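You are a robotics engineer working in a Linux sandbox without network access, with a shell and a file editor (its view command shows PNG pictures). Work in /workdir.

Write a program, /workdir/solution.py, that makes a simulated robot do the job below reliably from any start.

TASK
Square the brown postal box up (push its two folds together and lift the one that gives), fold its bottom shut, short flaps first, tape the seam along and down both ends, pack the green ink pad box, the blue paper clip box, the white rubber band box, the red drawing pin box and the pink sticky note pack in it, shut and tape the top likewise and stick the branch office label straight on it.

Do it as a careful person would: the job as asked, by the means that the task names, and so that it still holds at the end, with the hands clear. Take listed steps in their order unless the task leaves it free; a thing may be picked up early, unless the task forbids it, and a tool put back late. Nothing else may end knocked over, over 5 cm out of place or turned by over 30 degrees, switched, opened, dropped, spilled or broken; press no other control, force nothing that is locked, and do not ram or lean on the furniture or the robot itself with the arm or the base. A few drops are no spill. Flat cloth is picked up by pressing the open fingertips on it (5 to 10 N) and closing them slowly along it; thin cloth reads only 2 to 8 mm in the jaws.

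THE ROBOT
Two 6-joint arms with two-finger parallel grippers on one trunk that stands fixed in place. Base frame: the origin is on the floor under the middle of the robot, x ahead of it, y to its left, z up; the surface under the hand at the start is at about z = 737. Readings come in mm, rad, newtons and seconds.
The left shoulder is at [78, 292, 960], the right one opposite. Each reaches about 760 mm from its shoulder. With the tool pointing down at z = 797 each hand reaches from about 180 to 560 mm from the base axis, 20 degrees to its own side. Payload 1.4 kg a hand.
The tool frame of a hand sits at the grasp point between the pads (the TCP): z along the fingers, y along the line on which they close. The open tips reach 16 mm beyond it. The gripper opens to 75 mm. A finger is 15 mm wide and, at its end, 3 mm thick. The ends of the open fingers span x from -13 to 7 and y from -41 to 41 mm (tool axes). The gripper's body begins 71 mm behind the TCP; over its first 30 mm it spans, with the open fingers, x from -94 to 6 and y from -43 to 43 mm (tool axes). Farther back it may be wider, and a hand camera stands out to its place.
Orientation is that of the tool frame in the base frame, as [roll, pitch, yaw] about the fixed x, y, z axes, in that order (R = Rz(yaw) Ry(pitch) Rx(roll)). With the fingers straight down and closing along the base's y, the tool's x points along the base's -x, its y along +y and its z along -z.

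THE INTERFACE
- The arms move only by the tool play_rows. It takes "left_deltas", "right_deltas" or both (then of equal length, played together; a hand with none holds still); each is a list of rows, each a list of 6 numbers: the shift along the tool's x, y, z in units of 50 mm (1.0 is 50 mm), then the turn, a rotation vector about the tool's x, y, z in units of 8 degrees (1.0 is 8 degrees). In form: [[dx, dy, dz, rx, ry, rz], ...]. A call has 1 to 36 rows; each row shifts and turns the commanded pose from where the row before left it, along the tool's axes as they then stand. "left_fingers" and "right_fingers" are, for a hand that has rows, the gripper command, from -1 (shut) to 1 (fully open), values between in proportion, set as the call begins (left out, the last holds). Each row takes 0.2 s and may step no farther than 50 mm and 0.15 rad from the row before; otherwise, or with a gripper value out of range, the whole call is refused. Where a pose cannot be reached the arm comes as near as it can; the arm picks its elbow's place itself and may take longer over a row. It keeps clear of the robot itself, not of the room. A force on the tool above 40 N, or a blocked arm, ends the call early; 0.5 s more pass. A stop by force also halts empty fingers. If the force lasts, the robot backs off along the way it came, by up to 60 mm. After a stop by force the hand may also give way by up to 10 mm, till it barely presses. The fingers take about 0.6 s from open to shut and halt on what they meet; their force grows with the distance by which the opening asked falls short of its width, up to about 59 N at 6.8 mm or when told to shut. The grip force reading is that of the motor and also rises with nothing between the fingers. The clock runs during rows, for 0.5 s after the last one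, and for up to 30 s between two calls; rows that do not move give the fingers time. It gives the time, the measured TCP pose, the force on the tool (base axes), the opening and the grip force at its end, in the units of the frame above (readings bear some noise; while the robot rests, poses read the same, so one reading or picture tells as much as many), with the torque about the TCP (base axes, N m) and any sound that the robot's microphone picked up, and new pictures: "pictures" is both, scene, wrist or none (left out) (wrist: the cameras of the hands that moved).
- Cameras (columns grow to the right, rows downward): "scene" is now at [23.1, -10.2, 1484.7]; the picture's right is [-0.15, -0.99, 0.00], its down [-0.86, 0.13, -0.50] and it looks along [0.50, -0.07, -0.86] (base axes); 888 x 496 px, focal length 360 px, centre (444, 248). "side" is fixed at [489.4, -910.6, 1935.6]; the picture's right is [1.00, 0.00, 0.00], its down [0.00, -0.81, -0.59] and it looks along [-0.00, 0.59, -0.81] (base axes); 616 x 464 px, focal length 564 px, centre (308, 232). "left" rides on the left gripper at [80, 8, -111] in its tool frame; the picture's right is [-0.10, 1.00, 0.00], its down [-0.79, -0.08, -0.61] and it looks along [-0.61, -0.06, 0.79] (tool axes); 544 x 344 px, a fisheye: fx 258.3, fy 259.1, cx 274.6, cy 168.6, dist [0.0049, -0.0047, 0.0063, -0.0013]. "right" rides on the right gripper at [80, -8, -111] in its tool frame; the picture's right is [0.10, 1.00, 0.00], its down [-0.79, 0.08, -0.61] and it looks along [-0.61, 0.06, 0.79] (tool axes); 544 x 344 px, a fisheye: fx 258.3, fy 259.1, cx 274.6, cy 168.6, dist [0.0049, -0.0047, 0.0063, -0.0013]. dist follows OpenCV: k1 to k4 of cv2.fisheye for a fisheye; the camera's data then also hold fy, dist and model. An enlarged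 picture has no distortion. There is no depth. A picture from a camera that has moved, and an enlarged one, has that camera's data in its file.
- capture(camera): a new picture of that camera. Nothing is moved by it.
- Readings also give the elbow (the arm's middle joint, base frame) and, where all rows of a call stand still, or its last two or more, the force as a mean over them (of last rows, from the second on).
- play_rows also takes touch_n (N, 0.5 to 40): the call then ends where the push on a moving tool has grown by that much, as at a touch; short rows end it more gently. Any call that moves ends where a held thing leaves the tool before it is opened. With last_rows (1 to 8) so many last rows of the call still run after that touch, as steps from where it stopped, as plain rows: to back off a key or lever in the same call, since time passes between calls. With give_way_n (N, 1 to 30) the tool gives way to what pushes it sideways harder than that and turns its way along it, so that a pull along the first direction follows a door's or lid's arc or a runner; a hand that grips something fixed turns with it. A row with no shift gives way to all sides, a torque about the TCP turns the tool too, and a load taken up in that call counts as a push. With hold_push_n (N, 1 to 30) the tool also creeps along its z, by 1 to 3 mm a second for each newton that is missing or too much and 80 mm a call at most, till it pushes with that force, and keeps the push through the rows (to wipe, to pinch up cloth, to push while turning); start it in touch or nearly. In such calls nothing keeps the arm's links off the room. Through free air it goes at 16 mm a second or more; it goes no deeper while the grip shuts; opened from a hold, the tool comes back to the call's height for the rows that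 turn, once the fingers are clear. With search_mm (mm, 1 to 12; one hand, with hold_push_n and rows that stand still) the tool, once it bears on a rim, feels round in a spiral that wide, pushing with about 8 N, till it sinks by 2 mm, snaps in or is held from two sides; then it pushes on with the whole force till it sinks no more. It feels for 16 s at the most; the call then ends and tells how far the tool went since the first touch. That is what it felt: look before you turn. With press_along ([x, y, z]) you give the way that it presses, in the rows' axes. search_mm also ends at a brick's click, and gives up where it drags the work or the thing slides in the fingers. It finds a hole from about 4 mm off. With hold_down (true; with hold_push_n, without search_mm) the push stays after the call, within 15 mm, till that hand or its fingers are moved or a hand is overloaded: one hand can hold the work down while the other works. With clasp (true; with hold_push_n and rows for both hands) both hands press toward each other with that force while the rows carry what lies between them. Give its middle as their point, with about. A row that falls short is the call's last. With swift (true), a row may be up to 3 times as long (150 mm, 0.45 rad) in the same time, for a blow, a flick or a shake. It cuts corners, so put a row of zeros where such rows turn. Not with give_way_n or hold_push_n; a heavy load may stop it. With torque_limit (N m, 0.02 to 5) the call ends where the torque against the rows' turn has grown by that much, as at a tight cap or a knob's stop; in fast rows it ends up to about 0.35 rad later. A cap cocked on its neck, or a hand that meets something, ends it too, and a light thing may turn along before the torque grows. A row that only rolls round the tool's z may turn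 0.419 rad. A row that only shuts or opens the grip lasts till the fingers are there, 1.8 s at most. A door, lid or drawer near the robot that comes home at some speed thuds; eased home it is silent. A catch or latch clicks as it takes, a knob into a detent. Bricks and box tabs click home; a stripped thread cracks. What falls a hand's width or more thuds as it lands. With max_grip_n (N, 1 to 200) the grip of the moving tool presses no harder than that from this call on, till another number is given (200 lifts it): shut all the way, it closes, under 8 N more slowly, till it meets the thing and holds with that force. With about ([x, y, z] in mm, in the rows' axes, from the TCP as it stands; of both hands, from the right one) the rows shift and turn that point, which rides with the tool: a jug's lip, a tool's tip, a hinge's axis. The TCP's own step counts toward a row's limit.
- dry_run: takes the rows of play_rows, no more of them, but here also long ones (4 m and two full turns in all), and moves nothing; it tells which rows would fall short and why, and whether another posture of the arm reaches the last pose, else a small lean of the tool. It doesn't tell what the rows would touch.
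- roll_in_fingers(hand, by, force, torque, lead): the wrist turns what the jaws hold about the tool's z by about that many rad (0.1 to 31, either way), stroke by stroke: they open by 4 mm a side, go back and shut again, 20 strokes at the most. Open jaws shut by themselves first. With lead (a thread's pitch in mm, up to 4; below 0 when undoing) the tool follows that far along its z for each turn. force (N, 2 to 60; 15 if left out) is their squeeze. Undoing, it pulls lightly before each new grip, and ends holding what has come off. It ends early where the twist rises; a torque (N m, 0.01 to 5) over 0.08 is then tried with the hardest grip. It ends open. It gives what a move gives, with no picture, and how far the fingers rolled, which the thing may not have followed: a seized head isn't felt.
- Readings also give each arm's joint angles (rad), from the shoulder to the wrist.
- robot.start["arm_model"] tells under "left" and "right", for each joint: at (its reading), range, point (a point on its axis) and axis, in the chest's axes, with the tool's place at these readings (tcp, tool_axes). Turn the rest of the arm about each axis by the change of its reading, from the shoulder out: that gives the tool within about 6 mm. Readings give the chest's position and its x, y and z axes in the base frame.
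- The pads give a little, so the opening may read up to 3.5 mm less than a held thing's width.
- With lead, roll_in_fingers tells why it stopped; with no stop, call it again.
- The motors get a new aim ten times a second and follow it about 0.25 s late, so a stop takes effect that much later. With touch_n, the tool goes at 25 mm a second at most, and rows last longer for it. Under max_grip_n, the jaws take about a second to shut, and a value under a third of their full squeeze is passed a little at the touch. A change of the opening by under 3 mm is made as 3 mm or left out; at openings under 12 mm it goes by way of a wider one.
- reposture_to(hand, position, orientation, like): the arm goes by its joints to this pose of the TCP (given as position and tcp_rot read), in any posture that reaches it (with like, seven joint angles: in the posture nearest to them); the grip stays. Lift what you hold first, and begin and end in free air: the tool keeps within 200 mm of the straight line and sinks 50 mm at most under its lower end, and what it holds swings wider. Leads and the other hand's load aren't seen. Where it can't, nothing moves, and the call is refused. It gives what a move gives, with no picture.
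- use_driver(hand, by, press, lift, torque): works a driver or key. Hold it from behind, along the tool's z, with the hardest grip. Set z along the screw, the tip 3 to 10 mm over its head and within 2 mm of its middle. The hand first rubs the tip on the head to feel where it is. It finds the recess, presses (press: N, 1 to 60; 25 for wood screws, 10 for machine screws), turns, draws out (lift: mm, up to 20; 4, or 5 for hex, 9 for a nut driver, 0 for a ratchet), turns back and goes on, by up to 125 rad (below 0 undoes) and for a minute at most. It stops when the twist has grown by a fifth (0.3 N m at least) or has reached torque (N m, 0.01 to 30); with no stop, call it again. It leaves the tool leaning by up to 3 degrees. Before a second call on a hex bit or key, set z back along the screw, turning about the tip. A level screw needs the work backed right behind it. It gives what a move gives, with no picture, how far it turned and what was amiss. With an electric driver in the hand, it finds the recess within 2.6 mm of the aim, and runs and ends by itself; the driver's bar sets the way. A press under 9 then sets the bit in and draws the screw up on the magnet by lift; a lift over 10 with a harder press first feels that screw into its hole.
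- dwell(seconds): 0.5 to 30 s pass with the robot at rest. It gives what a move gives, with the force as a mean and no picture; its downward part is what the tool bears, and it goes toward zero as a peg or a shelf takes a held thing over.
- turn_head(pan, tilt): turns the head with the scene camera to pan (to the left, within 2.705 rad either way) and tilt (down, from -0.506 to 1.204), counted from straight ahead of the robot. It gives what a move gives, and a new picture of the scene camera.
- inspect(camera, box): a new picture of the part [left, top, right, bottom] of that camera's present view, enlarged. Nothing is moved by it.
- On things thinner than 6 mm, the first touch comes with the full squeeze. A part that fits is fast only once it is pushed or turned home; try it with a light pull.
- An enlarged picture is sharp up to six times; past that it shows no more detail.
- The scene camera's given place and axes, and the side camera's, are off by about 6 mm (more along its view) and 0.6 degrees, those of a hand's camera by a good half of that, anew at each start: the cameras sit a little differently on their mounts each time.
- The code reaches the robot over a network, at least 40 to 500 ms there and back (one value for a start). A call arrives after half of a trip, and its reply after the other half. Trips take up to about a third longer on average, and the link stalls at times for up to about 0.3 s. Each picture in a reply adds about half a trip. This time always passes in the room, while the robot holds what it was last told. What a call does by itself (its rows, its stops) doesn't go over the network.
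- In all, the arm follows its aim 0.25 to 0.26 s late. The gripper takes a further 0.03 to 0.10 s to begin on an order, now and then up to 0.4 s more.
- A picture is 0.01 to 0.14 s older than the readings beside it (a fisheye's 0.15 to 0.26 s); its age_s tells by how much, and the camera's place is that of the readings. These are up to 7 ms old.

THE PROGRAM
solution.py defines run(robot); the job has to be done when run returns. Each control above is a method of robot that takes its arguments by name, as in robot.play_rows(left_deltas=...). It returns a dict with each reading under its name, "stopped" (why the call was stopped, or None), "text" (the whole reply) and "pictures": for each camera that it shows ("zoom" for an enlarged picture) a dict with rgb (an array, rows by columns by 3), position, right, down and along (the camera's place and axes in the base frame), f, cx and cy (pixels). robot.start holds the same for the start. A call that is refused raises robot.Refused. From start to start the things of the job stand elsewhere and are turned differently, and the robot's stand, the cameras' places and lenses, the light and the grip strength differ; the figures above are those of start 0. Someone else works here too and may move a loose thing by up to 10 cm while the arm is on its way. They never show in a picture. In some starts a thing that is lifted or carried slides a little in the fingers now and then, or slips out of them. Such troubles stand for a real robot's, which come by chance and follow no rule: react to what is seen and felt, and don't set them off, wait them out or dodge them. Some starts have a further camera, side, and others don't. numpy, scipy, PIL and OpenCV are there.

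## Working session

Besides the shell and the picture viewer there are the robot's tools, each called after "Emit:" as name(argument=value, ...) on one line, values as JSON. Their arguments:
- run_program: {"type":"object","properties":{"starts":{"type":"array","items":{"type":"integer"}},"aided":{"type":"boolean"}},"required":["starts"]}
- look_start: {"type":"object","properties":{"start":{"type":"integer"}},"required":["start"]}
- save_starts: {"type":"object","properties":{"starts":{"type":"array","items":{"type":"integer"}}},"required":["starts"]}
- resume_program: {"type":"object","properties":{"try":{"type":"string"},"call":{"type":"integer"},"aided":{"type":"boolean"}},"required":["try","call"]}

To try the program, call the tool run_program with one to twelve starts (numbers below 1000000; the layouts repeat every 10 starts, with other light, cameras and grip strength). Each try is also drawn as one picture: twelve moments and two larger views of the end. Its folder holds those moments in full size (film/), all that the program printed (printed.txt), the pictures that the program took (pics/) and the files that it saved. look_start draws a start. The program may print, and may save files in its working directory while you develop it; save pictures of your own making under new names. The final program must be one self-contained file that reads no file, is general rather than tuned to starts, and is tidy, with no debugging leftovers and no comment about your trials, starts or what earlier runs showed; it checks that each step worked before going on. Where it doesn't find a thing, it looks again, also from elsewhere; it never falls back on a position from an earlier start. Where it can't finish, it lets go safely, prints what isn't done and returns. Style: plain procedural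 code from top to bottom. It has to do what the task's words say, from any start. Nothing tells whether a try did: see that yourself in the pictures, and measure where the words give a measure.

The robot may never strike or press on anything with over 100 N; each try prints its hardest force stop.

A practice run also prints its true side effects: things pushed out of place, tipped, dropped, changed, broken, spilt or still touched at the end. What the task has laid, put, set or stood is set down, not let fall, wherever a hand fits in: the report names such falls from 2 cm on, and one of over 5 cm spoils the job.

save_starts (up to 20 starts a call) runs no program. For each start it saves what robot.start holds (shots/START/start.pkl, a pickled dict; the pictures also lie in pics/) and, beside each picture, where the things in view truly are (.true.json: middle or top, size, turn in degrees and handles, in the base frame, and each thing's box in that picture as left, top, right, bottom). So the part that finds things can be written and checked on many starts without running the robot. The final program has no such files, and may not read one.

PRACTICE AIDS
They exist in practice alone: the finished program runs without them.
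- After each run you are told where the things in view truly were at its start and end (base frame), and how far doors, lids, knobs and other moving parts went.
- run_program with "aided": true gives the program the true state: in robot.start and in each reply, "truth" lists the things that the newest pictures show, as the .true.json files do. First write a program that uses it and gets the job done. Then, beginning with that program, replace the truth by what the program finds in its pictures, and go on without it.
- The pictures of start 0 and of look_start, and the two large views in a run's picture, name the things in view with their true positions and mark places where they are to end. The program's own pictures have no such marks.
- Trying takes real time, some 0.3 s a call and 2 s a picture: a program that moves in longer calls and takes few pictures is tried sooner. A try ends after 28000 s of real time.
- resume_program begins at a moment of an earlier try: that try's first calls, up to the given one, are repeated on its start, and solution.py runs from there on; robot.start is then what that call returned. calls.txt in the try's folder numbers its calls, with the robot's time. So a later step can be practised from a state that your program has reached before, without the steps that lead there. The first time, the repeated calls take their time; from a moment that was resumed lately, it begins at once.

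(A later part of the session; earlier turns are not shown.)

View /workdir/v/a.png

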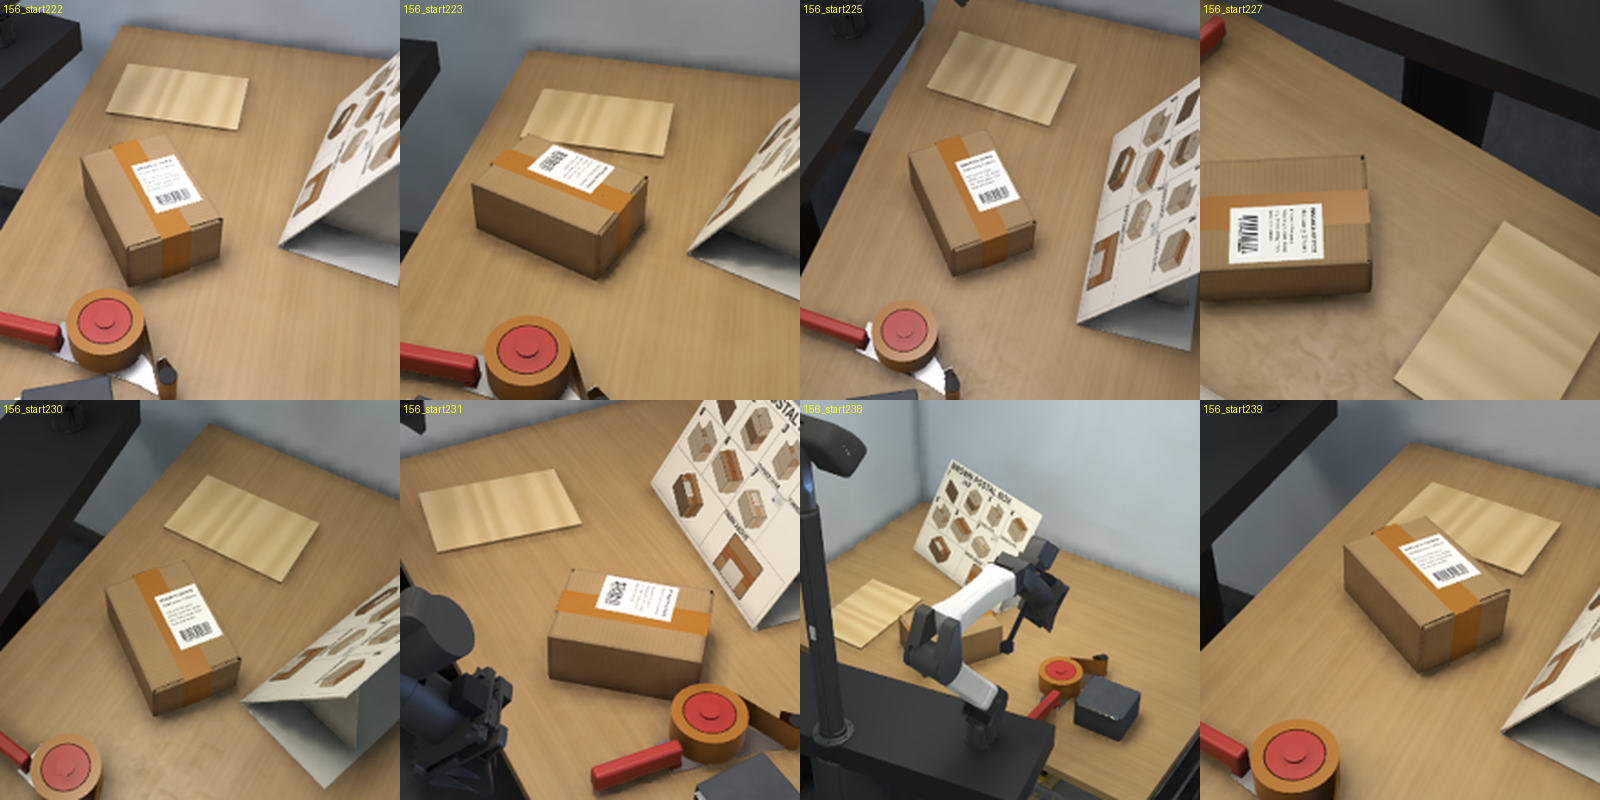

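```bash
cd /workdir && cmp solution.py final_solution.py && echo same && wc -l solution.py && md5sum solution.py && ls -t runs | head -3
```

```text
same
2574 solution.py
68f08248de82941ee08cb2acc79037f0  solution.py
156_start230
156_start238
156_start227
```

Emit:
run_program(starts=[192,196,199,232,233,234,236,244])

```text
start 192: the program ran to its end; ended at 1387 s after 493 calls; force stops 0; side effects: none; picture: runs/157_start192/film.png
truly, at the start (base frame, mm): green ink pad box middle [392.0, 503.0, 761.0], turned -75.0 degrees; brown postal box inside top [412.0, 206.0, 821.0], turned -76.0 degrees; blue paper clip box middle [286.0, 475.0, 763.0], turned -75.0 degrees; white rubber band box middle [481.0, 433.0, 765.0], turned -75.0 degrees; red drawing pin box middle [305.0, 387.0, 764.0], turned -75.0 degrees; pink sticky note pack middle [390.0, 409.0, 766.0], turned -75.0 degrees; branch office label middle [580.0, -300.0, 817.0], turned -52.0 degrees; brown postal box back bottom flap middle [405.0, 50.0, 753.0], turned to 0.0 degrees (shut 90.0, open 0.0); brown postal box right bottom flap middle [417.0, 16.0, 746.0], turned to -0.0 degrees (shut 90.0, open 0.0); brown postal box front bottom flap middle [369.0, 195.0, 744.0], turned to 0.0 degrees (shut 90.0, open 0.0); brown postal box left bottom flap middle [364.0, 230.0, 750.0], turned to 0.0 degrees (shut 90.0, open 0.0); brown postal box back wall middle [486.0, 70.0, 753.0], turned to 178.0 degrees (shut 90.0, open 0.0); brown postal box right wall middle [495.0, 35.0, 746.0], turned to 2.0 degrees (shut 90.0, open 0.0); brown postal box left wall middle [442.0, 249.0, 750.0], turned to 2.0 degrees (shut 90.0, open 0.0); goods board middle [382.0, 454.0, 746.0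], turned -75.0 degrees; brown postal box back top flap middle [567.0, 90.0, 753.0], turned to 0.0 degrees (shut 90.0, open 0.0)
truly, at the end (base frame, mm): brown postal box middle [525.0, 195.0, 790.0], turned -40.0 degrees; green ink pad box middle [532.0, 120.0, 790.0], turned -129.0 degrees; brown postal box inside top [475.0, 136.0, 750.0], turned -40.0 degrees; blue paper clip box middle [456.0, 114.0, 760.0], turned -131.0 degrees; white rubber band box middle [544.0, 120.0, 764.0], turned -133.0 degrees; red drawing pin box middle [488.0, 164.0, 761.0], turned -128.0 degrees; pink sticky note pack middle [503.0, 68.0, 765.0], turned -130.0 degrees; branch office label middle [504.0, 156.0, 837.0], turned 48.0 degrees; brown postal box left top flap middle [419.0, 184.0, 831.0], turned to 89.9 degrees (shut 90.0, open 0.0); brown postal box left wall middle [390.0, 208.0, 790.0], turned to 90.0 degrees (shut 90.0, open 0.0); brown postal box front top flap middle [500.0, 166.0, 835.0], turned to 90.2 degrees (shut 90.0, open 0.0); brown postal box back top flap middle [450.0, 107.0, 835.0], turned to 90.2 degrees (shut 90.0, open 0.0); brown postal box left bottom flap middle [419.0, 184.0, 748.0], turned to 89.7 degrees (shut 90.0, open 0.0); goods board middle [382.0, 454.0, 746.0], turned -75.0 degrees; brown postal box back wall middle [426.0, 78.0, 790.0], turned to 90.0 degrees (shut 90.0, open 0.0); brown postal box right top flap middle [532.0, 89.0, 831.0], turned to 89.9 degrees (shut 90.0, open 0.0)
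truly, parts that move: brown postal box back bottom flap turns from 90 (shut) to 0 (open) degrees: 0 at the start, -14.9 to 90.3 on the way, 90 at the end; brown postal box right bottom flap turns from 90 (shut) to 0 (open) degrees: -0 at the start, -0 to 109.7 on the way, 89.7 at the end; brown postal box front bottom flap turns from 90 (shut) to 0 (open) degrees: 0 at the start, -0.7 to 90.3 on the way, 90 at the end; brown postal box left bottom flap turns from 90 (shut) to 0 (open) degrees: 0 at the start, 0 to 109.6 on the way, 89.7 at the end; brown postal box back wall turns from 90 (shut) to 0 (open) degrees: 178 at the start, 45 to 178 on the way, 90 at the end; brown postal box right wall turns from 90 (shut) to 0 (open) degrees: 2 at the start, 2 to 135 on the way, 90 at the end; brown postal box left wall turns from 90 (shut) to 0 (open) degrees: 2 at the start, 2 to 135 on the way, 90 at the end; brown postal box back top flap turns from 90 (shut) to 0 (open) degrees: 0 at the start, -1.6 to 90.3 on the way, 90.2 at the end
The parcel is packed, taped and labelled.

start 196: the program ran to its end; ended at 1330 s after 471 calls; force stops 0; side effects: none; picture: runs/157_start196/film.png
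truly, at the start (base frame, mm): brown postal box middle [453.0, 29.0, 735.0], turned -87.0 degrees; green ink pad box middle [482.0, 236.0, 752.0], turned 87.0 degrees; brown postal box inside top [413.0, 27.0, 812.0], turned -87.0 degrees; blue paper clip box middle [592.0, 231.0, 754.0], turned 87.0 degrees; white rubber band box middle [418.0, 329.0, 756.0], turned 87.0 degrees; red drawing pin box middle [600.0, 320.0, 755.0], turned 87.0 degrees; pink sticky note pack middle [512.0, 324.0, 757.0], turned 87.0 degrees; branch office label middle [492.0, -503.0, 808.0], turned -90.0 degrees; goods board middle [506.0, 280.0, 737.0], turned 87.0 degrees; brown postal box back bottom flap middle [377.0, -125.0, 744.0], turned to 0.0 degrees (shut 90.0, open 0.0); brown postal box right bottom flap middle [383.0, -160.0, 738.0], turned to -0.0 degrees (shut 90.0, open 0.0); brown postal box front bottom flap middle [369.0, 25.0, 735.0], turned to 0.0 degrees (shut 90.0, open 0.0); brown postal box left bottom flap middle [371.0, 60.0, 742.0], turned to 0.0 degrees (shut 90.0, open 0.0); brown postal box back wall middle [461.0, -120.0, 744.0], turned to 178.0 degrees (shut 90.0, open 0.0); brown postal box left wall middle [451.0, 64.0, 742.0], turned to 2.0 degrees (shut 90.0, open 0.0); brown postal box left top flap middle [531.0, 69.0, 742.0], turned to 0.0 degrees (shut 90.0, open 0.0)
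truly, at the end (base frame, mm): brown postal box middle [541.0, 22.0, 781.0], turned -54.0 degrees; green ink pad box middle [453.0, -42.0, 751.0], turned 35.0 degrees; brown postal box inside top [479.0, -23.0, 741.0], turned -54.0 degrees; blue paper clip box middle [534.0, -59.0, 781.0], turned 34.0 degrees; white rubber band box middle [503.0, -2.0, 754.0], turned 36.0 degrees; red drawing pin box middle [542.0, -58.0, 754.0], turned 36.0 degrees; branch office label middle [506.0, -3.0, 828.0], turned 35.0 degrees; red tape gun middle [445.0, -338.0, 762.0], turned 2.0 degrees; brown postal box left wall middle [414.0, 67.0, 781.0], turned to 89.9 degrees (shut 90.0, open 0.0); goods board middle [506.0, 280.0, 737.0], turned 87.0 degrees; brown postal box left top flap middle [436.0, 36.0, 823.0], turned to 89.8 degrees (shut 90.0, open 0.0); label feeder middle [518.0, -503.0, 771.0], turned -90.0 degrees; brown postal box back wall middle [417.0, -68.0, 781.0], turned to 90.1 degrees (shut 90.0, open 0.0); brown postal box back top flap middle [448.0, -46.0, 826.0], turned to 90.1 degrees (shut 90.0, open 0.0); brown postal box left bottom flap middle [436.0, 36.0, 739.0], turned to 89.7 degrees (shut 90.0, open 0.0); brown postal box right top flap middle [522.0, -83.0, 823.0], turned to 89.8 degrees (shut 90.0, open 0.0)
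truly, parts that move: brown postal box back bottom flap turns from 90 (shut) to 0 (open) degrees: 0 at the start, -13.4 to 90 on the way, 90 at the end; brown postal box right bottom flap turns from 90 (shut) to 0 (open) degrees: -0 at the start, -0 to 109.6 on the way, 89.7 at the end; brown postal box front bottom flap turns from 90 (shut) to 0 (open) degrees: 0 at the start, -0.9 to 90.3 on the way, 90 at the end; brown postal box left bottom flap turns from 90 (shut) to 0 (open) degrees: 0 at the start, 0 to 112.9 on the way, 89.7 at the end; brown postal box back wall turns from 90 (shut) to 0 (open) degrees: 178 at the start, 45 to 178 on the way, 90.1 at the end; brown postal box left wall turns from 90 (shut) to 0 (open) degrees: 2 at the start, 2 to 135 on the way, 89.9 at the end; brown postal box left top flap turns from 90 (shut) to 0 (open) degrees: 0 at the start, 0 to 109.5 on the way, 89.8 at the end; brown postal box back top flap turns from 90 (shut) to 0 (open) degrees: 0 at the start, -0.9 to 90.3 on the way, 90.1 at the end
The parcel is packed, taped and labelled.

start 199: the program ran to its end; ended at 1383 s after 452 calls; force stops 0; side effects: none; picture: runs/157_start199/film.png
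truly, at the start (base frame, mm): brown postal box middle [486.0, -43.0, 732.0], turned -94.0 degrees; green ink pad box middle [562.0, 263.0, 749.0], turned -100.0 degrees; brown postal box inside top [446.0, -40.0, 808.0], turned -94.0 degrees; blue paper clip box middle [453.0, 282.0, 751.0], turned -100.0 degrees; white rubber band box middle [614.0, 163.0, 753.0], turned -100.0 degrees; red drawing pin box middle [434.0, 194.0, 752.0], turned -100.0 degrees; pink sticky note pack middle [521.0, 179.0, 754.0], turned -100.0 degrees; branch office label middle [452.0, -566.0, 805.0], turned -80.0 degrees; brown postal box back bottom flap middle [393.0, -187.0, 741.0], turned to 0.0 degrees (shut 90.0, open 0.0); brown postal box front bottom flap middle [402.0, -37.0, 732.0], turned to 0.0 degrees (shut 90.0, open 0.0); brown postal box left bottom flap middle [408.0, -2.0, 738.0], turned to 0.0 degrees (shut 90.0, open 0.0); brown postal box back wall middle [477.0, -192.0, 741.0], turned to 178.0 degrees (shut 90.0, open 0.0); goods board middle [533.0, 223.0, 734.0], turned -100.0 degrees; brown postal box left wall middle [488.0, -7.0, 738.0], turned to 2.0 degrees (shut 90.0, open 0.0); brown postal box back top flap middle [560.0, -197.0, 741.0], turned to 0.0 degrees (shut 90.0, open 0.0); brown postal box front top flap middle [570.0, -48.0, 732.0], turned to 0.0 degrees (shut 90.0, open 0.0)
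truly, at the end (base frame, mm): brown postal box middle [539.0, 59.0, 777.0], turned -37.0 degrees; green ink pad box middle [553.0, -16.0, 778.0], turned -127.0 degrees; brown postal box inside top [493.0, -2.0, 738.0], turned -37.0 degrees; blue paper clip box middle [476.0, -30.0, 748.0], turned -127.0 degrees; white rubber band box middle [564.0, -17.0, 752.0], turned -128.0 degrees; branch office label middle [515.0, 21.0, 825.0], turned 53.0 degrees; red tape gun middle [447.0, -392.0, 759.0], turned -9.0 degrees; brown postal box left wall middle [406.0, 64.0, 777.0], turned to 87.9 degrees (shut 90.0, open 0.0); brown postal box left top flap middle [437.0, 42.0, 819.0], turned to 89.9 degrees (shut 90.0, open 0.0); label feeder middle [477.0, -562.0, 767.0], turned -80.0 degrees; goods board middle [533.0, 223.0, 734.0], turned -100.0 degrees; brown postal box front top flap middle [516.0, 29.0, 823.0], turned to 90.2 degrees (shut 90.0, open 0.0); brown postal box left bottom flap middle [437.0, 42.0, 735.0], turned to 89.7 degrees (shut 90.0, open 0.0); brown postal box back wall middle [451.0, -66.0, 777.0], turned to 92.1 degrees (shut 90.0, open 0.0); brown postal box back top flap middle [474.0, -36.0, 823.0], turned to 90.2 degrees (shut 90.0, open 0.0)
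truly, parts that move: brown postal box back bottom flap turns from 90 (shut) to 0 (open) degrees: 0 at the start, -12.3 to 90.3 on the way, 90 at the end; brown postal box front bottom flap turns from 90 (shut) to 0 (open) degrees: 0 at the start, -1 to 90.3 on the way, 90 at the end; brown postal box left bottom flap turns from 90 (shut) to 0 (open) degrees: 0 at the start, 0 to 109.6 on the way, 89.7 at the end; brown postal box back wall turns from 90 (shut) to 0 (open) degrees: 178 at the start, 45 to 178 on the way, 92.1 at the end; brown postal box left wall turns from 90 (shut) to 0 (open) degrees: 2 at the start, 2 to 135 on the way, 87.9 at the end; brown postal box back top flap turns from 90 (shut) to 0 (open) degrees: 0 at the start, -1.1 to 90.3 on the way, 90.2 at the end; brown postal box front top flap turns from 90 (shut) to 0 (open) degrees: 0 at the start, -11.4 to 90.3 on the way, 90.2 at the end; brown postal box right bottom flap turns from 90 (shut) to 0 (open) degrees: -0 at the start, -0 to 115.1 on the way, 89.7 at the end
The parcel is packed, taped and labelled.

start 232: the program ran to its end; ended at 1562 s after 533 calls; force stops 0; side effects: none; picture: runs/157_start232/film.png
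truly, at the start (base frame, mm): green ink pad box middle [392.0, 503.0, 755.0], turned -75.0 degrees; brown postal box inside top [412.0, 206.0, 814.0], turned -76.0 degrees; blue paper clip box middle [286.0, 475.0, 757.0], turned -75.0 degrees; white rubber band box middle [481.0, 433.0, 759.0], turned -75.0 degrees; red drawing pin box middle [305.0, 387.0, 758.0], turned -75.0 degrees; pink sticky note pack middle [390.0, 409.0, 760.0], turned -75.0 degrees; branch office label middle [580.0, -300.0, 811.0], turned -52.0 degrees; brown postal box back bottom flap middle [405.0, 50.0, 747.0], turned to 0.0 degrees (shut 90.0, open 0.0); brown postal box right bottom flap middle [417.0, 16.0, 740.0], turned to -0.0 degrees (shut 90.0, open 0.0); brown postal box front bottom flap middle [369.0, 195.0, 738.0], turned to 0.0 degrees (shut 90.0, open 0.0); brown postal box left bottom flap middle [364.0, 230.0, 744.0], turned to 0.0 degrees (shut 90.0, open 0.0); brown postal box back wall middle [486.0, 70.0, 747.0], turned to 178.0 degrees (shut 90.0, open 0.0); brown postal box right wall middle [495.0, 35.0, 740.0], turned to 2.0 degrees (shut 90.0, open 0.0); goods board middle [382.0, 454.0, 740.0], turned -75.0 degrees; brown postal box left wall middle [442.0, 249.0, 744.0], turned to 2.0 degrees (shut 90.0, open 0.0); brown postal box back top flap middle [567.0, 90.0, 747.0], turned to 0.0 degrees (shut 90.0, open 0.0)
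truly, at the end (base frame, mm): brown postal box middle [554.0, 92.0, 783.0], turned -32.0 degrees; green ink pad box middle [573.0, 16.0, 784.0], turned -122.0 degrees; brown postal box inside top [514.0, 27.0, 744.0], turned -32.0 degrees; blue paper clip box middle [501.0, -1.0, 754.0], turned -123.0 degrees; red drawing pin box middle [526.0, 55.0, 753.0], turned -123.0 degrees; pink sticky note pack middle [551.0, -40.0, 759.0], turned -123.0 degrees; branch office label middle [538.0, 52.0, 831.0], turned 58.0 degrees; goods board middle [382.0, 454.0, 740.0], turned -75.0 degrees; brown postal box left top flap middle [452.0, 65.0, 825.0], turned to 89.8 degrees (shut 90.0, open 0.0); brown postal box left wall middle [419.0, 85.0, 783.0], turned to 89.4 degrees (shut 90.0, open 0.0); brown postal box front top flap middle [534.0, 59.0, 829.0], turned to 89.9 degrees (shut 90.0, open 0.0); brown postal box left bottom flap middle [452.0, 65.0, 741.0], turned to 89.7 degrees (shut 90.0, open 0.0); brown postal box back top flap middle [495.0, -7.0, 829.0], turned to 90.1 degrees (shut 90.0, open 0.0); red tape gun middle [506.0, -171.0, 765.0], turned 12.0 degrees; label feeder middle [600.0, -284.0, 773.0], turned -52.0 degrees; brown postal box front bottom flap middle [534.0, 59.0, 738.0], turned to 90.0 degrees (shut 90.0, open 0.0)
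truly, parts that move: brown postal box back bottom flap turns from 90 (shut) to 0 (open) degrees: 0 at the start, -11.8 to 90.2 on the way, 90 at the end; brown postal box right bottom flap turns from 90 (shut) to 0 (open) degrees: -0 at the start, -0 to 109.7 on the way, 89.7 at the end; brown postal box front bottom flap turns from 90 (shut) to 0 (open) degrees: 0 at the start, -0.8 to 90.3 on the way, 90 at the end; brown postal box left bottom flap turns from 90 (shut) to 0 (open) degrees: 0 at the start, 0 to 120.8 on the way, 89.7 at the end; brown postal box back wall turns from 90 (shut) to 0 (open) degrees: 178 at the start, 45 to 178 on the way, 90.6 at the end; brown postal box right wall turns from 90 (shut) to 0 (open) degrees: 2 at the start, 2 to 135 on the way, 89.4 at the end; brown postal box left wall turns from 90 (shut) to 0 (open) degrees: 2 at the start, 2 to 135 on the way, 89.4 at the end; brown postal box back top flap turns from 90 (shut) to 0 (open) degrees: 0 at the start, -1.9 to 90.3 on the way, 90.1 at the end
The parcel is packed, taped and labelled.

start 233: the program ran to its end; ended at 1393 s after 496 calls; force stops 0; side effects: none; picture: runs/157_start233/film.png
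truly, at the start (base frame, mm): green ink pad box middle [517.0, 435.0, 763.0], turned -92.0 degrees; brown postal box inside top [455.0, 154.0, 823.0], turned -102.0 degrees; blue paper clip box middle [407.0, 438.0, 765.0], turned -92.0 degrees; white rubber band box middle [582.0, 343.0, 767.0], turned -92.0 degrees; red drawing pin box middle [400.0, 348.0, 766.0], turned -92.0 degrees; pink sticky note pack middle [488.0, 346.0, 768.0], turned -92.0 degrees; branch office label middle [406.0, -366.0, 820.0], turned -100.0 degrees; brown postal box back bottom flap middle [381.0, 16.0, 755.0], turned to 0.0 degrees (shut 90.0, open 0.0); brown postal box right bottom flap middle [377.0, -19.0, 749.0], turned to -0.0 degrees (shut 90.0, open 0.0); brown postal box back wall middle [463.0, -1.0, 755.0], turned to 178.0 degrees (shut 90.0, open 0.0); brown postal box front bottom flap middle [412.0, 163.0, 746.0], turned to 0.0 degrees (shut 90.0, open 0.0); brown postal box left bottom flap middle [423.0, 196.0, 753.0], turned to 0.0 degrees (shut 90.0, open 0.0); brown postal box left wall middle [501.0, 180.0, 753.0], turned to 2.0 degrees (shut 90.0, open 0.0); brown postal box back top flap middle [545.0, -19.0, 755.0], turned to 0.0 degrees (shut 90.0, open 0.0); red tape gun middle [464.0, -211.0, 773.0], turned -3.0 degrees; brown postal box front top flap middle [576.0, 128.0, 746.0], turned to 0.0 degrees (shut 90.0, open 0.0)
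truly, at the end (base frame, mm): brown postal box middle [484.0, 169.0, 792.0], turned -17.0 degrees; green ink pad box middle [520.0, 101.0, 792.0], turned -106.0 degrees; brown postal box inside top [462.0, 95.0, 752.0], turned -17.0 degrees; blue paper clip box middle [454.0, 64.0, 763.0], turned -107.0 degrees; white rubber band box middle [537.0, 107.0, 767.0], turned -107.0 degrees; red drawing pin box middle [466.0, 128.0, 764.0], turned -107.0 degrees; pink sticky note pack middle [517.0, 44.0, 768.0], turned -105.0 degrees; branch office label middle [473.0, 127.0, 839.0], turned -106.0 degrees; brown postal box left top flap middle [392.0, 116.0, 834.0], turned to 89.9 degrees (shut 90.0, open 0.0); label feeder middle [432.0, -371.0, 782.0], turned -100.0 degrees; brown postal box left wall middle [355.0, 127.0, 792.0], turned to 89.5 degrees (shut 90.0, open 0.0); brown postal box front top flap middle [473.0, 132.0, 837.0], turned to 90.2 degrees (shut 90.0, open 0.0); brown postal box back top flap middle [452.0, 58.0, 837.0], turned to 90.2 degrees (shut 90.0, open 0.0); brown postal box left bottom flap middle [392.0, 116.0, 750.0], turned to 89.7 degrees (shut 90.0, open 0.0); goods board middle [493.0, 391.0, 748.0], turned -92.0 degrees; red tape gun middle [461.0, -210.0, 773.0], turned -2.0 degrees
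truly, parts that move: brown postal box back bottom flap turns from 90 (shut) to 0 (open) degrees: 0 at the start, -7 to 90.2 on the way, 90 at the end; brown postal box right bottom flap turns from 90 (shut) to 0 (open) degrees: -0 at the start, -0 to 109.3 on the way, 89.7 at the end; brown postal box back wall turns from 90 (shut) to 0 (open) degrees: 178 at the start, 45 to 178 on the way, 90.5 at the end; brown postal box front bottom flap turns from 90 (shut) to 0 (open) degrees: 0 at the start, -0.8 to 90.3 on the way, 90 at the end; brown postal box left bottom flap turns from 90 (shut) to 0 (open) degrees: 0 at the start, 0 to 109.9 on the way, 89.7 at the end; brown postal box left wall turns from 90 (shut) to 0 (open) degrees: 2 at the start, 2 to 135 on the way, 89.5 at the end; brown postal box back top flap turns from 90 (shut) to 0 (open) degrees: 0 at the start, -2 to 90.3 on the way, 90.2 at the end; brown postal box front top flap turns from 90 (shut) to 0 (open) degrees: 0 at the start, -0.5 to 90.3 on the way, 90.2 at the end
The parcel is packed, taped and labelled.

start 234: the program ran to its end; ended at 1483 s after 530 calls; force stops 0; side effects: none; picture: runs/157_start234/film.png
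truly, at the start (base frame, mm): green ink pad box middle [468.0, 528.0, 763.0], turned -76.0 degrees; brown postal box inside top [504.0, 235.0, 823.0], turned -80.0 degrees; blue paper clip box middle [361.0, 502.0, 765.0], turned -76.0 degrees; white rubber band box middle [555.0, 457.0, 767.0], turned -76.0 degrees; red drawing pin box middle [378.0, 414.0, 766.0], turned -76.0 degrees; pink sticky note pack middle [463.0, 435.0, 768.0], turned -76.0 degrees; branch office label middle [691.0, -254.0, 819.0], turned -83.0 degrees; brown postal box back bottom flap middle [485.0, 80.0, 755.0], turned to 0.0 degrees (shut 90.0, open 0.0); brown postal box right bottom flap middle [495.0, 46.0, 749.0], turned to -0.0 degrees (shut 90.0, open 0.0); brown postal box front bottom flap middle [461.0, 228.0, 746.0], turned to 0.0 degrees (shut 90.0, open 0.0); brown postal box left bottom flap middle [459.0, 263.0, 753.0], turned to 0.0 degrees (shut 90.0, open 0.0); brown postal box back wall middle [568.0, 94.0, 755.0], turned to 178.0 degrees (shut 90.0, open 0.0); goods board middle [457.0, 480.0, 748.0], turned -76.0 degrees; brown postal box left wall middle [537.0, 277.0, 753.0], turned to 2.0 degrees (shut 90.0, open 0.0); red tape gun middle [603.0, -110.0, 773.0], turned 15.0 degrees; brown postal box back top flap middle [651.0, 108.0, 755.0], turned to 0.0 degrees (shut 90.0, open 0.0)
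truly, at the end (base frame, mm): brown postal box middle [559.0, 141.0, 792.0], turned -26.0 degrees; green ink pad box middle [588.0, 71.0, 792.0], turned -116.0 degrees; brown postal box inside top [526.0, 72.0, 752.0], turned -26.0 degrees; blue paper clip box middle [516.0, 44.0, 763.0], turned -115.0 degrees; white rubber band box middle [599.0, 73.0, 766.0], turned -118.0 degrees; red drawing pin box middle [534.0, 101.0, 764.0], turned -115.0 degrees; pink sticky note pack middle [575.0, 11.0, 767.0], turned -114.0 degrees; branch office label middle [546.0, 103.0, 839.0], turned -116.0 degrees; brown postal box left top flap middle [459.0, 104.0, 834.0], turned to 89.9 degrees (shut 90.0, open 0.0); brown postal box left wall middle [425.0, 120.0, 792.0], turned to 90.0 degrees (shut 90.0, open 0.0); goods board middle [457.0, 480.0, 748.0], turned -76.0 degrees; brown postal box front top flap middle [543.0, 107.0, 837.0], turned to 90.2 degrees (shut 90.0, open 0.0); brown postal box left bottom flap middle [459.0, 104.0, 750.0], turned to 89.7 degrees (shut 90.0, open 0.0); brown postal box back top flap middle [509.0, 37.0, 837.0], turned to 90.2 degrees (shut 90.0, open 0.0); brown postal box front bottom flap middle [543.0, 107.0, 746.0], turned to 90.0 degrees (shut 90.0, open 0.0); brown postal box back wall middle [493.0, 3.0, 792.0], turned to 90.0 degrees (shut 90.0, open 0.0)
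truly, parts that move: brown postal box back bottom flap turns from 90 (shut) to 0 (open) degrees: 0 at the start, -12.4 to 90.1 on the way, 90 at the end; brown postal box right bottom flap turns from 90 (shut) to 0 (open) degrees: -0 at the start, -0 to 109.8 on the way, 89.7 at the end; brown postal box front bottom flap turns from 90 (shut) to 0 (open) degrees: 0 at the start, -0.8 to 90.3 on the way, 90 at the end; brown postal box left bottom flap turns from 90 (shut) to 0 (open) degrees: 0 at the start, 0 to 114.9 on the way, 89.7 at the end; brown postal box back wall turns from 90 (shut) to 0 (open) degrees: 178 at the start, 45 to 178 on the way, 90 at the end; brown postal box left wall turns from 90 (shut) to 0 (open) degrees: 2 at the start, 2 to 135 on the way, 90 at the end; brown postal box back top flap turns from 90 (shut) to 0 (open) degrees: 0 at the start, -1.3 to 90.3 on the way, 90.2 at the end; brown postal box front top flap turns from 90 (shut) to 0 (open) degrees: 0 at the start, -10.4 to 90.3 on the way, 90.2 at the end
Trouble with packing thing 3 of 5: the blue paper clip box has been moved.
The parcel is packed, taped and labelled.

start 236: the program ran to its end; ended at 1390 s after 479 calls; force stops 1, the hardest at 40 N; side effects: none; picture: runs/157_start236/film.png
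truly, at the start (base frame, mm): brown postal box middle [453.0, 29.0, 734.0], turned -87.0 degrees; green ink pad box middle [482.0, 236.0, 751.0], turned 87.0 degrees; brown postal box inside top [413.0, 27.0, 811.0], turned -87.0 degrees; blue paper clip box middle [592.0, 231.0, 753.0], turned 87.0 degrees; white rubber band box middle [418.0, 329.0, 755.0], turned 87.0 degrees; red drawing pin box middle [600.0, 320.0, 754.0], turned 87.0 degrees; pink sticky note pack middle [512.0, 324.0, 756.0], turned 87.0 degrees; branch office label middle [492.0, -503.0, 807.0], turned -90.0 degrees; brown postal box left bottom flap middle [371.0, 60.0, 741.0], turned to 0.0 degrees (shut 90.0, open 0.0); brown postal box back bottom flap middle [377.0, -125.0, 743.0], turned to 0.0 degrees (shut 90.0, open 0.0); brown postal box left wall middle [451.0, 64.0, 741.0], turned to 2.0 degrees (shut 90.0, open 0.0); goods board middle [506.0, 280.0, 736.0], turned 87.0 degrees; brown postal box front bottom flap middle [369.0, 25.0, 734.0], turned to 0.0 degrees (shut 90.0, open 0.0); brown postal box right bottom flap middle [383.0, -160.0, 737.0], turned to -0.0 degrees (shut 90.0, open 0.0); brown postal box back wall middle [461.0, -120.0, 743.0], turned to 178.0 degrees (shut 90.0, open 0.0); brown postal box left top flap middle [531.0, 69.0, 741.0], turned to 0.0 degrees (shut 90.0, open 0.0)
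truly, at the end (base frame, mm): brown postal box middle [519.0, 16.0, 780.0], turned -42.0 degrees; green ink pad box middle [442.0, -63.0, 749.0], turned 49.0 degrees; brown postal box inside top [467.0, -41.0, 740.0], turned -42.0 degrees; blue paper clip box middle [530.0, -67.0, 780.0], turned 45.0 degrees; white rubber band box middle [486.0, -16.0, 753.0], turned 49.0 degrees; red drawing pin box middle [538.0, -62.0, 753.0], turned 47.0 degrees; pink sticky note pack middle [493.0, -113.0, 755.0], turned 49.0 degrees; branch office label middle [494.0, -18.0, 827.0], turned 49.0 degrees; red tape gun middle [449.0, -335.0, 761.0], turned 3.0 degrees; goods board middle [506.0, 280.0, 736.0], turned 87.0 degrees; label feeder middle [518.0, -503.0, 770.0], turned -90.0 degrees; brown postal box left wall middle [385.0, 33.0, 780.0], turned to 89.1 degrees (shut 90.0, open 0.0); brown postal box left top flap middle [414.0, 8.0, 822.0], turned to 89.8 degrees (shut 90.0, open 0.0); brown postal box back wall middle [417.0, -100.0, 780.0], turned to 90.9 degrees (shut 90.0, open 0.0); brown postal box back top flap middle [443.0, -71.0, 825.0], turned to 90.1 degrees (shut 90.0, open 0.0); brown postal box right top flap middle [522.0, -92.0, 822.0], turned to 89.8 degrees (shut 90.0, open 0.0)
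truly, parts that move: brown postal box left bottom flap turns from 90 (shut) to 0 (open) degrees: 0 at the start, 0 to 109.2 on the way, 89.7 at the end; brown postal box back bottom flap turns from 90 (shut) to 0 (open) degrees: 0 at the start, -13.5 to 90.3 on the way, 90 at the end; brown postal box left wall turns from 90 (shut) to 0 (open) degrees: 2 at the start, 2 to 135 on the way, 89.1 at the end; brown postal box front bottom flap turns from 90 (shut) to 0 (open) degrees: 0 at the start, -0.6 to 90.3 on the way, 90 at the end; brown postal box right bottom flap turns from 90 (shut) to 0 (open) degrees: -0 at the start, -0 to 110.3 on the way, 89.7 at the end; brown postal box back wall turns from 90 (shut) to 0 (open) degrees: 178 at the start, 45 to 178 on the way, 90.9 at the end; brown postal box left top flap turns from 90 (shut) to 0 (open) degrees: 0 at the start, 0 to 109.5 on the way, 89.8 at the end; brown postal box right wall turns from 90 (shut) to 0 (open) degrees: 2 at the start, 2 to 135 on the way, 89.1 at the end
Trouble with squaring the box up: stopped in row 20 (right hand): the force on the tool passed its limit at 40 N (the readings are from after the stop); the commanded pose is now the measured one.
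Trouble with packing thing 1 of 5: the pink sticky note pack was not found.
Trouble with packing thing 1 of 5: stopped in row 1 (left hand): the held thing left the tool; the commanded pose is now the measured one.
The parcel is packed, taped and labelled.

start 244: the program ran to its end; ended at 1477 s after 530 calls; force stops 0; side effects: none; picture: runs/157_start244/film.png
truly, at the start (base frame, mm): green ink pad box middle [468.0, 528.0, 757.0], turned -76.0 degrees; brown postal box inside top [504.0, 235.0, 816.0], turned -80.0 degrees; blue paper clip box middle [361.0, 502.0, 759.0], turned -76.0 degrees; white rubber band box middle [555.0, 457.0, 761.0], turned -76.0 degrees; red drawing pin box middle [378.0, 414.0, 760.0], turned -76.0 degrees; pink sticky note pack middle [463.0, 435.0, 762.0], turned -76.0 degrees; branch office label middle [691.0, -254.0, 813.0], turned -83.0 degrees; goods board middle [457.0, 480.0, 742.0], turned -76.0 degrees; brown postal box left bottom flap middle [459.0, 263.0, 746.0], turned to 0.0 degrees (shut 90.0, open 0.0); brown postal box front bottom flap middle [461.0, 228.0, 740.0], turned to 0.0 degrees (shut 90.0, open 0.0); brown postal box back bottom flap middle [485.0, 80.0, 749.0], turned to 0.0 degrees (shut 90.0, open 0.0); brown postal box left wall middle [537.0, 277.0, 746.0], turned to 2.0 degrees (shut 90.0, open 0.0); brown postal box right bottom flap middle [495.0, 46.0, 742.0], turned to -0.0 degrees (shut 90.0, open 0.0); brown postal box left top flap middle [616.0, 290.0, 746.0], turned to 0.0 degrees (shut 90.0, open 0.0); brown postal box back wall middle [568.0, 94.0, 749.0], turned to 178.0 degrees (shut 90.0, open 0.0); brown postal box right wall middle [574.0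, 59.0, 742.0], turned to 2.0 degrees (shut 90.0, open 0.0)
truly, at the end (base frame, mm): brown postal box middle [540.0, 166.0, 785.0], turned -21.0 degrees; green ink pad box middle [571.0, 96.0, 786.0], turned -111.0 degrees; brown postal box inside top [512.0, 94.0, 746.0], turned -21.0 degrees; blue paper clip box middle [503.0, 64.0, 756.0], turned -112.0 degrees; white rubber band box middle [583.0, 99.0, 760.0], turned -112.0 degrees; red drawing pin box middle [515.0, 127.0, 757.0], turned -112.0 degrees; pink sticky note pack middle [563.0, 37.0, 761.0], turned -110.0 degrees; branch office label middle [524.0, 125.0, 833.0], turned -113.0 degrees; brown postal box left top flap middle [443.0, 121.0, 827.0], turned to 89.8 degrees (shut 90.0, open 0.0); brown postal box left wall middle [408.0, 134.0, 785.0], turned to 90.1 degrees (shut 90.0, open 0.0); brown postal box front top flap middle [526.0, 130.0, 831.0], turned to 89.8 degrees (shut 90.0, open 0.0); brown postal box left bottom flap middle [443.0, 120.0, 743.0], turned to 89.7 degrees (shut 90.0, open 0.0); goods board middle [457.0, 480.0, 742.0], turned -76.0 degrees; brown postal box back top flap middle [498.0, 58.0, 831.0], turned to 90.1 degrees (shut 90.0, open 0.0); brown postal box front bottom flap middle [526.0, 130.0, 740.0], turned to 90.0 degrees (shut 90.0, open 0.0); brown postal box back wall middle [484.0, 22.0, 785.0], turned to 89.9 degrees (shut 90.0, open 0.0)
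truly, parts that move: brown postal box left bottom flap turns from 90 (shut) to 0 (open) degrees: 0 at the start, 0 to 110.2 on the way, 89.7 at the end; brown postal box front bottom flap turns from 90 (shut) to 0 (open) degrees: 0 at the start, -0.7 to 90.3 on the way, 90 at the end; brown postal box back bottom flap turns from 90 (shut) to 0 (open) degrees: 0 at the start, -12.9 to 90.3 on the way, 90 at the end; brown postal box left wall turns from 90 (shut) to 0 (open) degrees: 2 at the start, 2 to 135 on the way, 90.1 at the end; brown postal box right bottom flap turns from 90 (shut) to 0 (open) degrees: -0 at the start, -0 to 109.8 on the way, 89.7 at the end; brown postal box left top flap turns from 90 (shut) to 0 (open) degrees: 0 at the start, -0.1 to 110 on the way, 89.8 at the end; brown postal box back wall turns from 90 (shut) to 0 (open) degrees: 178 at the start, 45 to 178 on the way, 89.9 at the end; brown postal box right wall turns from 90 (shut) to 0 (open) degrees: 2 at the start, 2 to 135 on the way, 90.1 at the end
Trouble with turning the box over: the box did not come along.
The parcel is packed, taped and labelled.
```

```bash
cd /workdir && cat ends.py && python3 ends.py 157
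```

```text
import sys,glob
from PIL import Image,ImageDraw
fs=sorted(glob.glob(f'runs/{sys.argv[1]}_*/film/11_*.png'))
M=Image.new('RGB',(4*400,((len(fs)+3)//4)*400))
for k,f in enumerate(fs):
    im=Image.open(f).convert('RGB');w,h=im.size
    M.paste(im.crop((int(w*.36),int(h*.22),int(w*.36+h*.55),int(h*.77))).resize((400,400),Image.LANCZOS),((k%4)*400,(k//4)*400))
    ImageDraw.Draw(M).text(((k%4)*400+3,(k//4)*400+3),f.split('/')[1],fill=(255,255,0))
M.save('v/a.png');print(im.size)
(640, 400)
```

View /workdir/v/a.png

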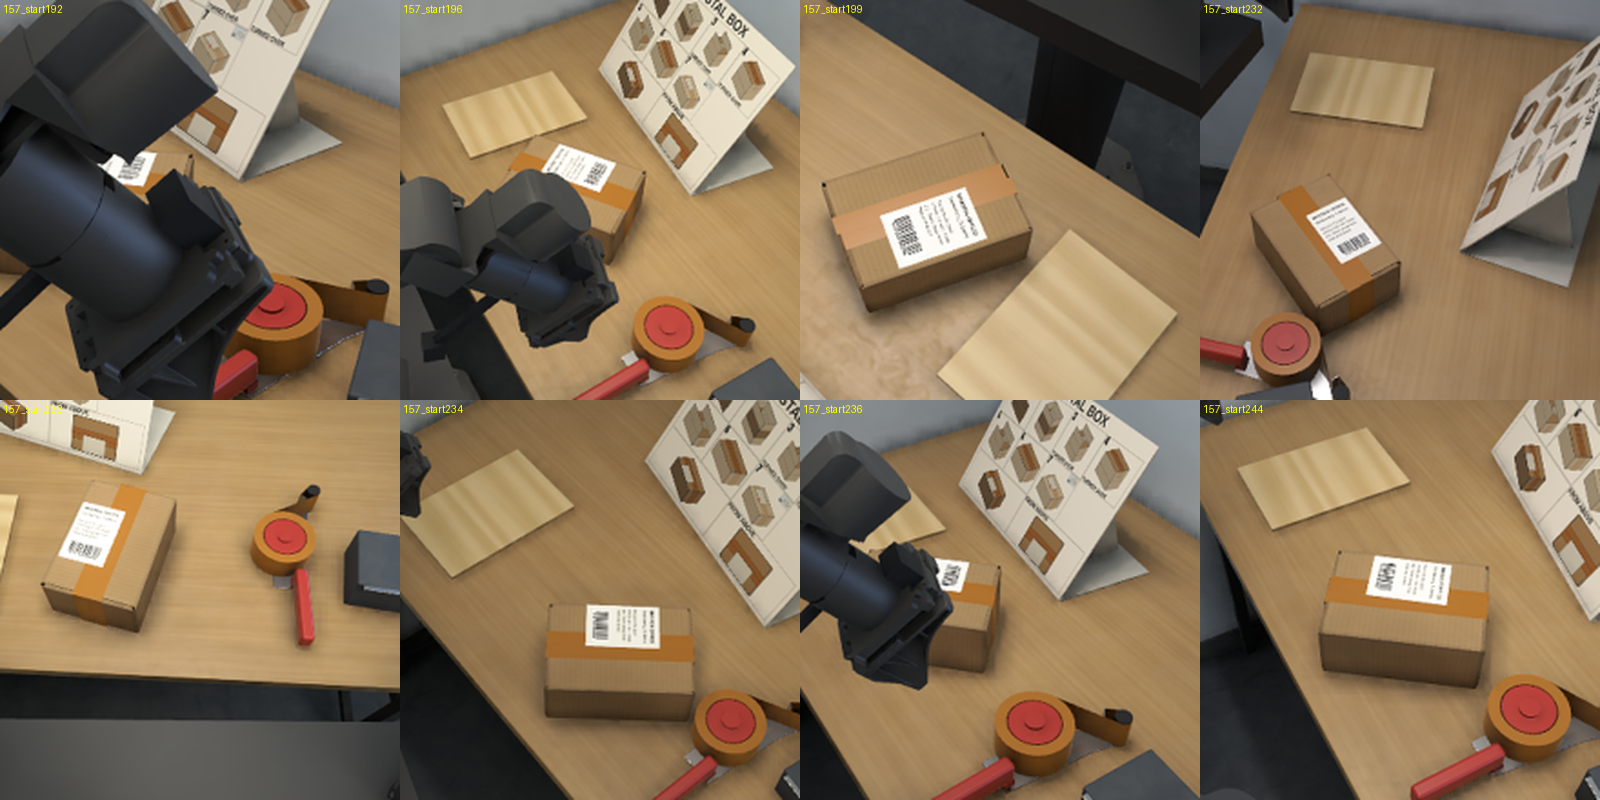

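```bash
cd /workdir && ls runs/157_start196 runs/157_start196/film && ls runs/157_start196/pics | tail -30 && ls runs/157_start199/pics | tail -30
```

```text
runs/157_start196:
calls.txt
film
film.png
pics
printed.txt
solution.py

runs/157_start196/film:
00_0s.png
01_47s.png
02_112s.png
03_167s.png
04_238s.png
05_332s.png
06_422s.png
07_582s.png
08_804s.png
09_1004s.png
10_1179s.png
11_1330s.png
489_right.json
489_right.png
490_zoom.json
490_zoom.png
491_left.json
491_left.png
491_right.json
491_right.png
492_zoom.json
492_zoom.png
493_left.json
493_left.png
493_right.json
493_right.png
502_zoom.json
502_zoom.png
503_left.json
503_left.png
512_left.json
512_left.png
512_right.json
512_right.png
513_zoom.json
513_zoom.png
522_left.json
522_left.png
522_right.json
522_right.png
523_zoom.json
523_zoom.png
470_right.json
470_right.png
471_zoom.json
471_zoom.png
472_left.json
472_left.png
472_right.json
472_right.png
473_zoom.json
473_zoom.png
474_left.json
474_left.png
474_right.json
474_right.png
484_zoom.json
484_zoom.png
485_left.json
485_left.png
493_left.json
493_left.png
493_right.json
493_right.png
494_zoom.json
494_zoom.png
503_left.json
503_left.png
503_right.json
503_right.png
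504_zoom.json
504_zoom.png
```

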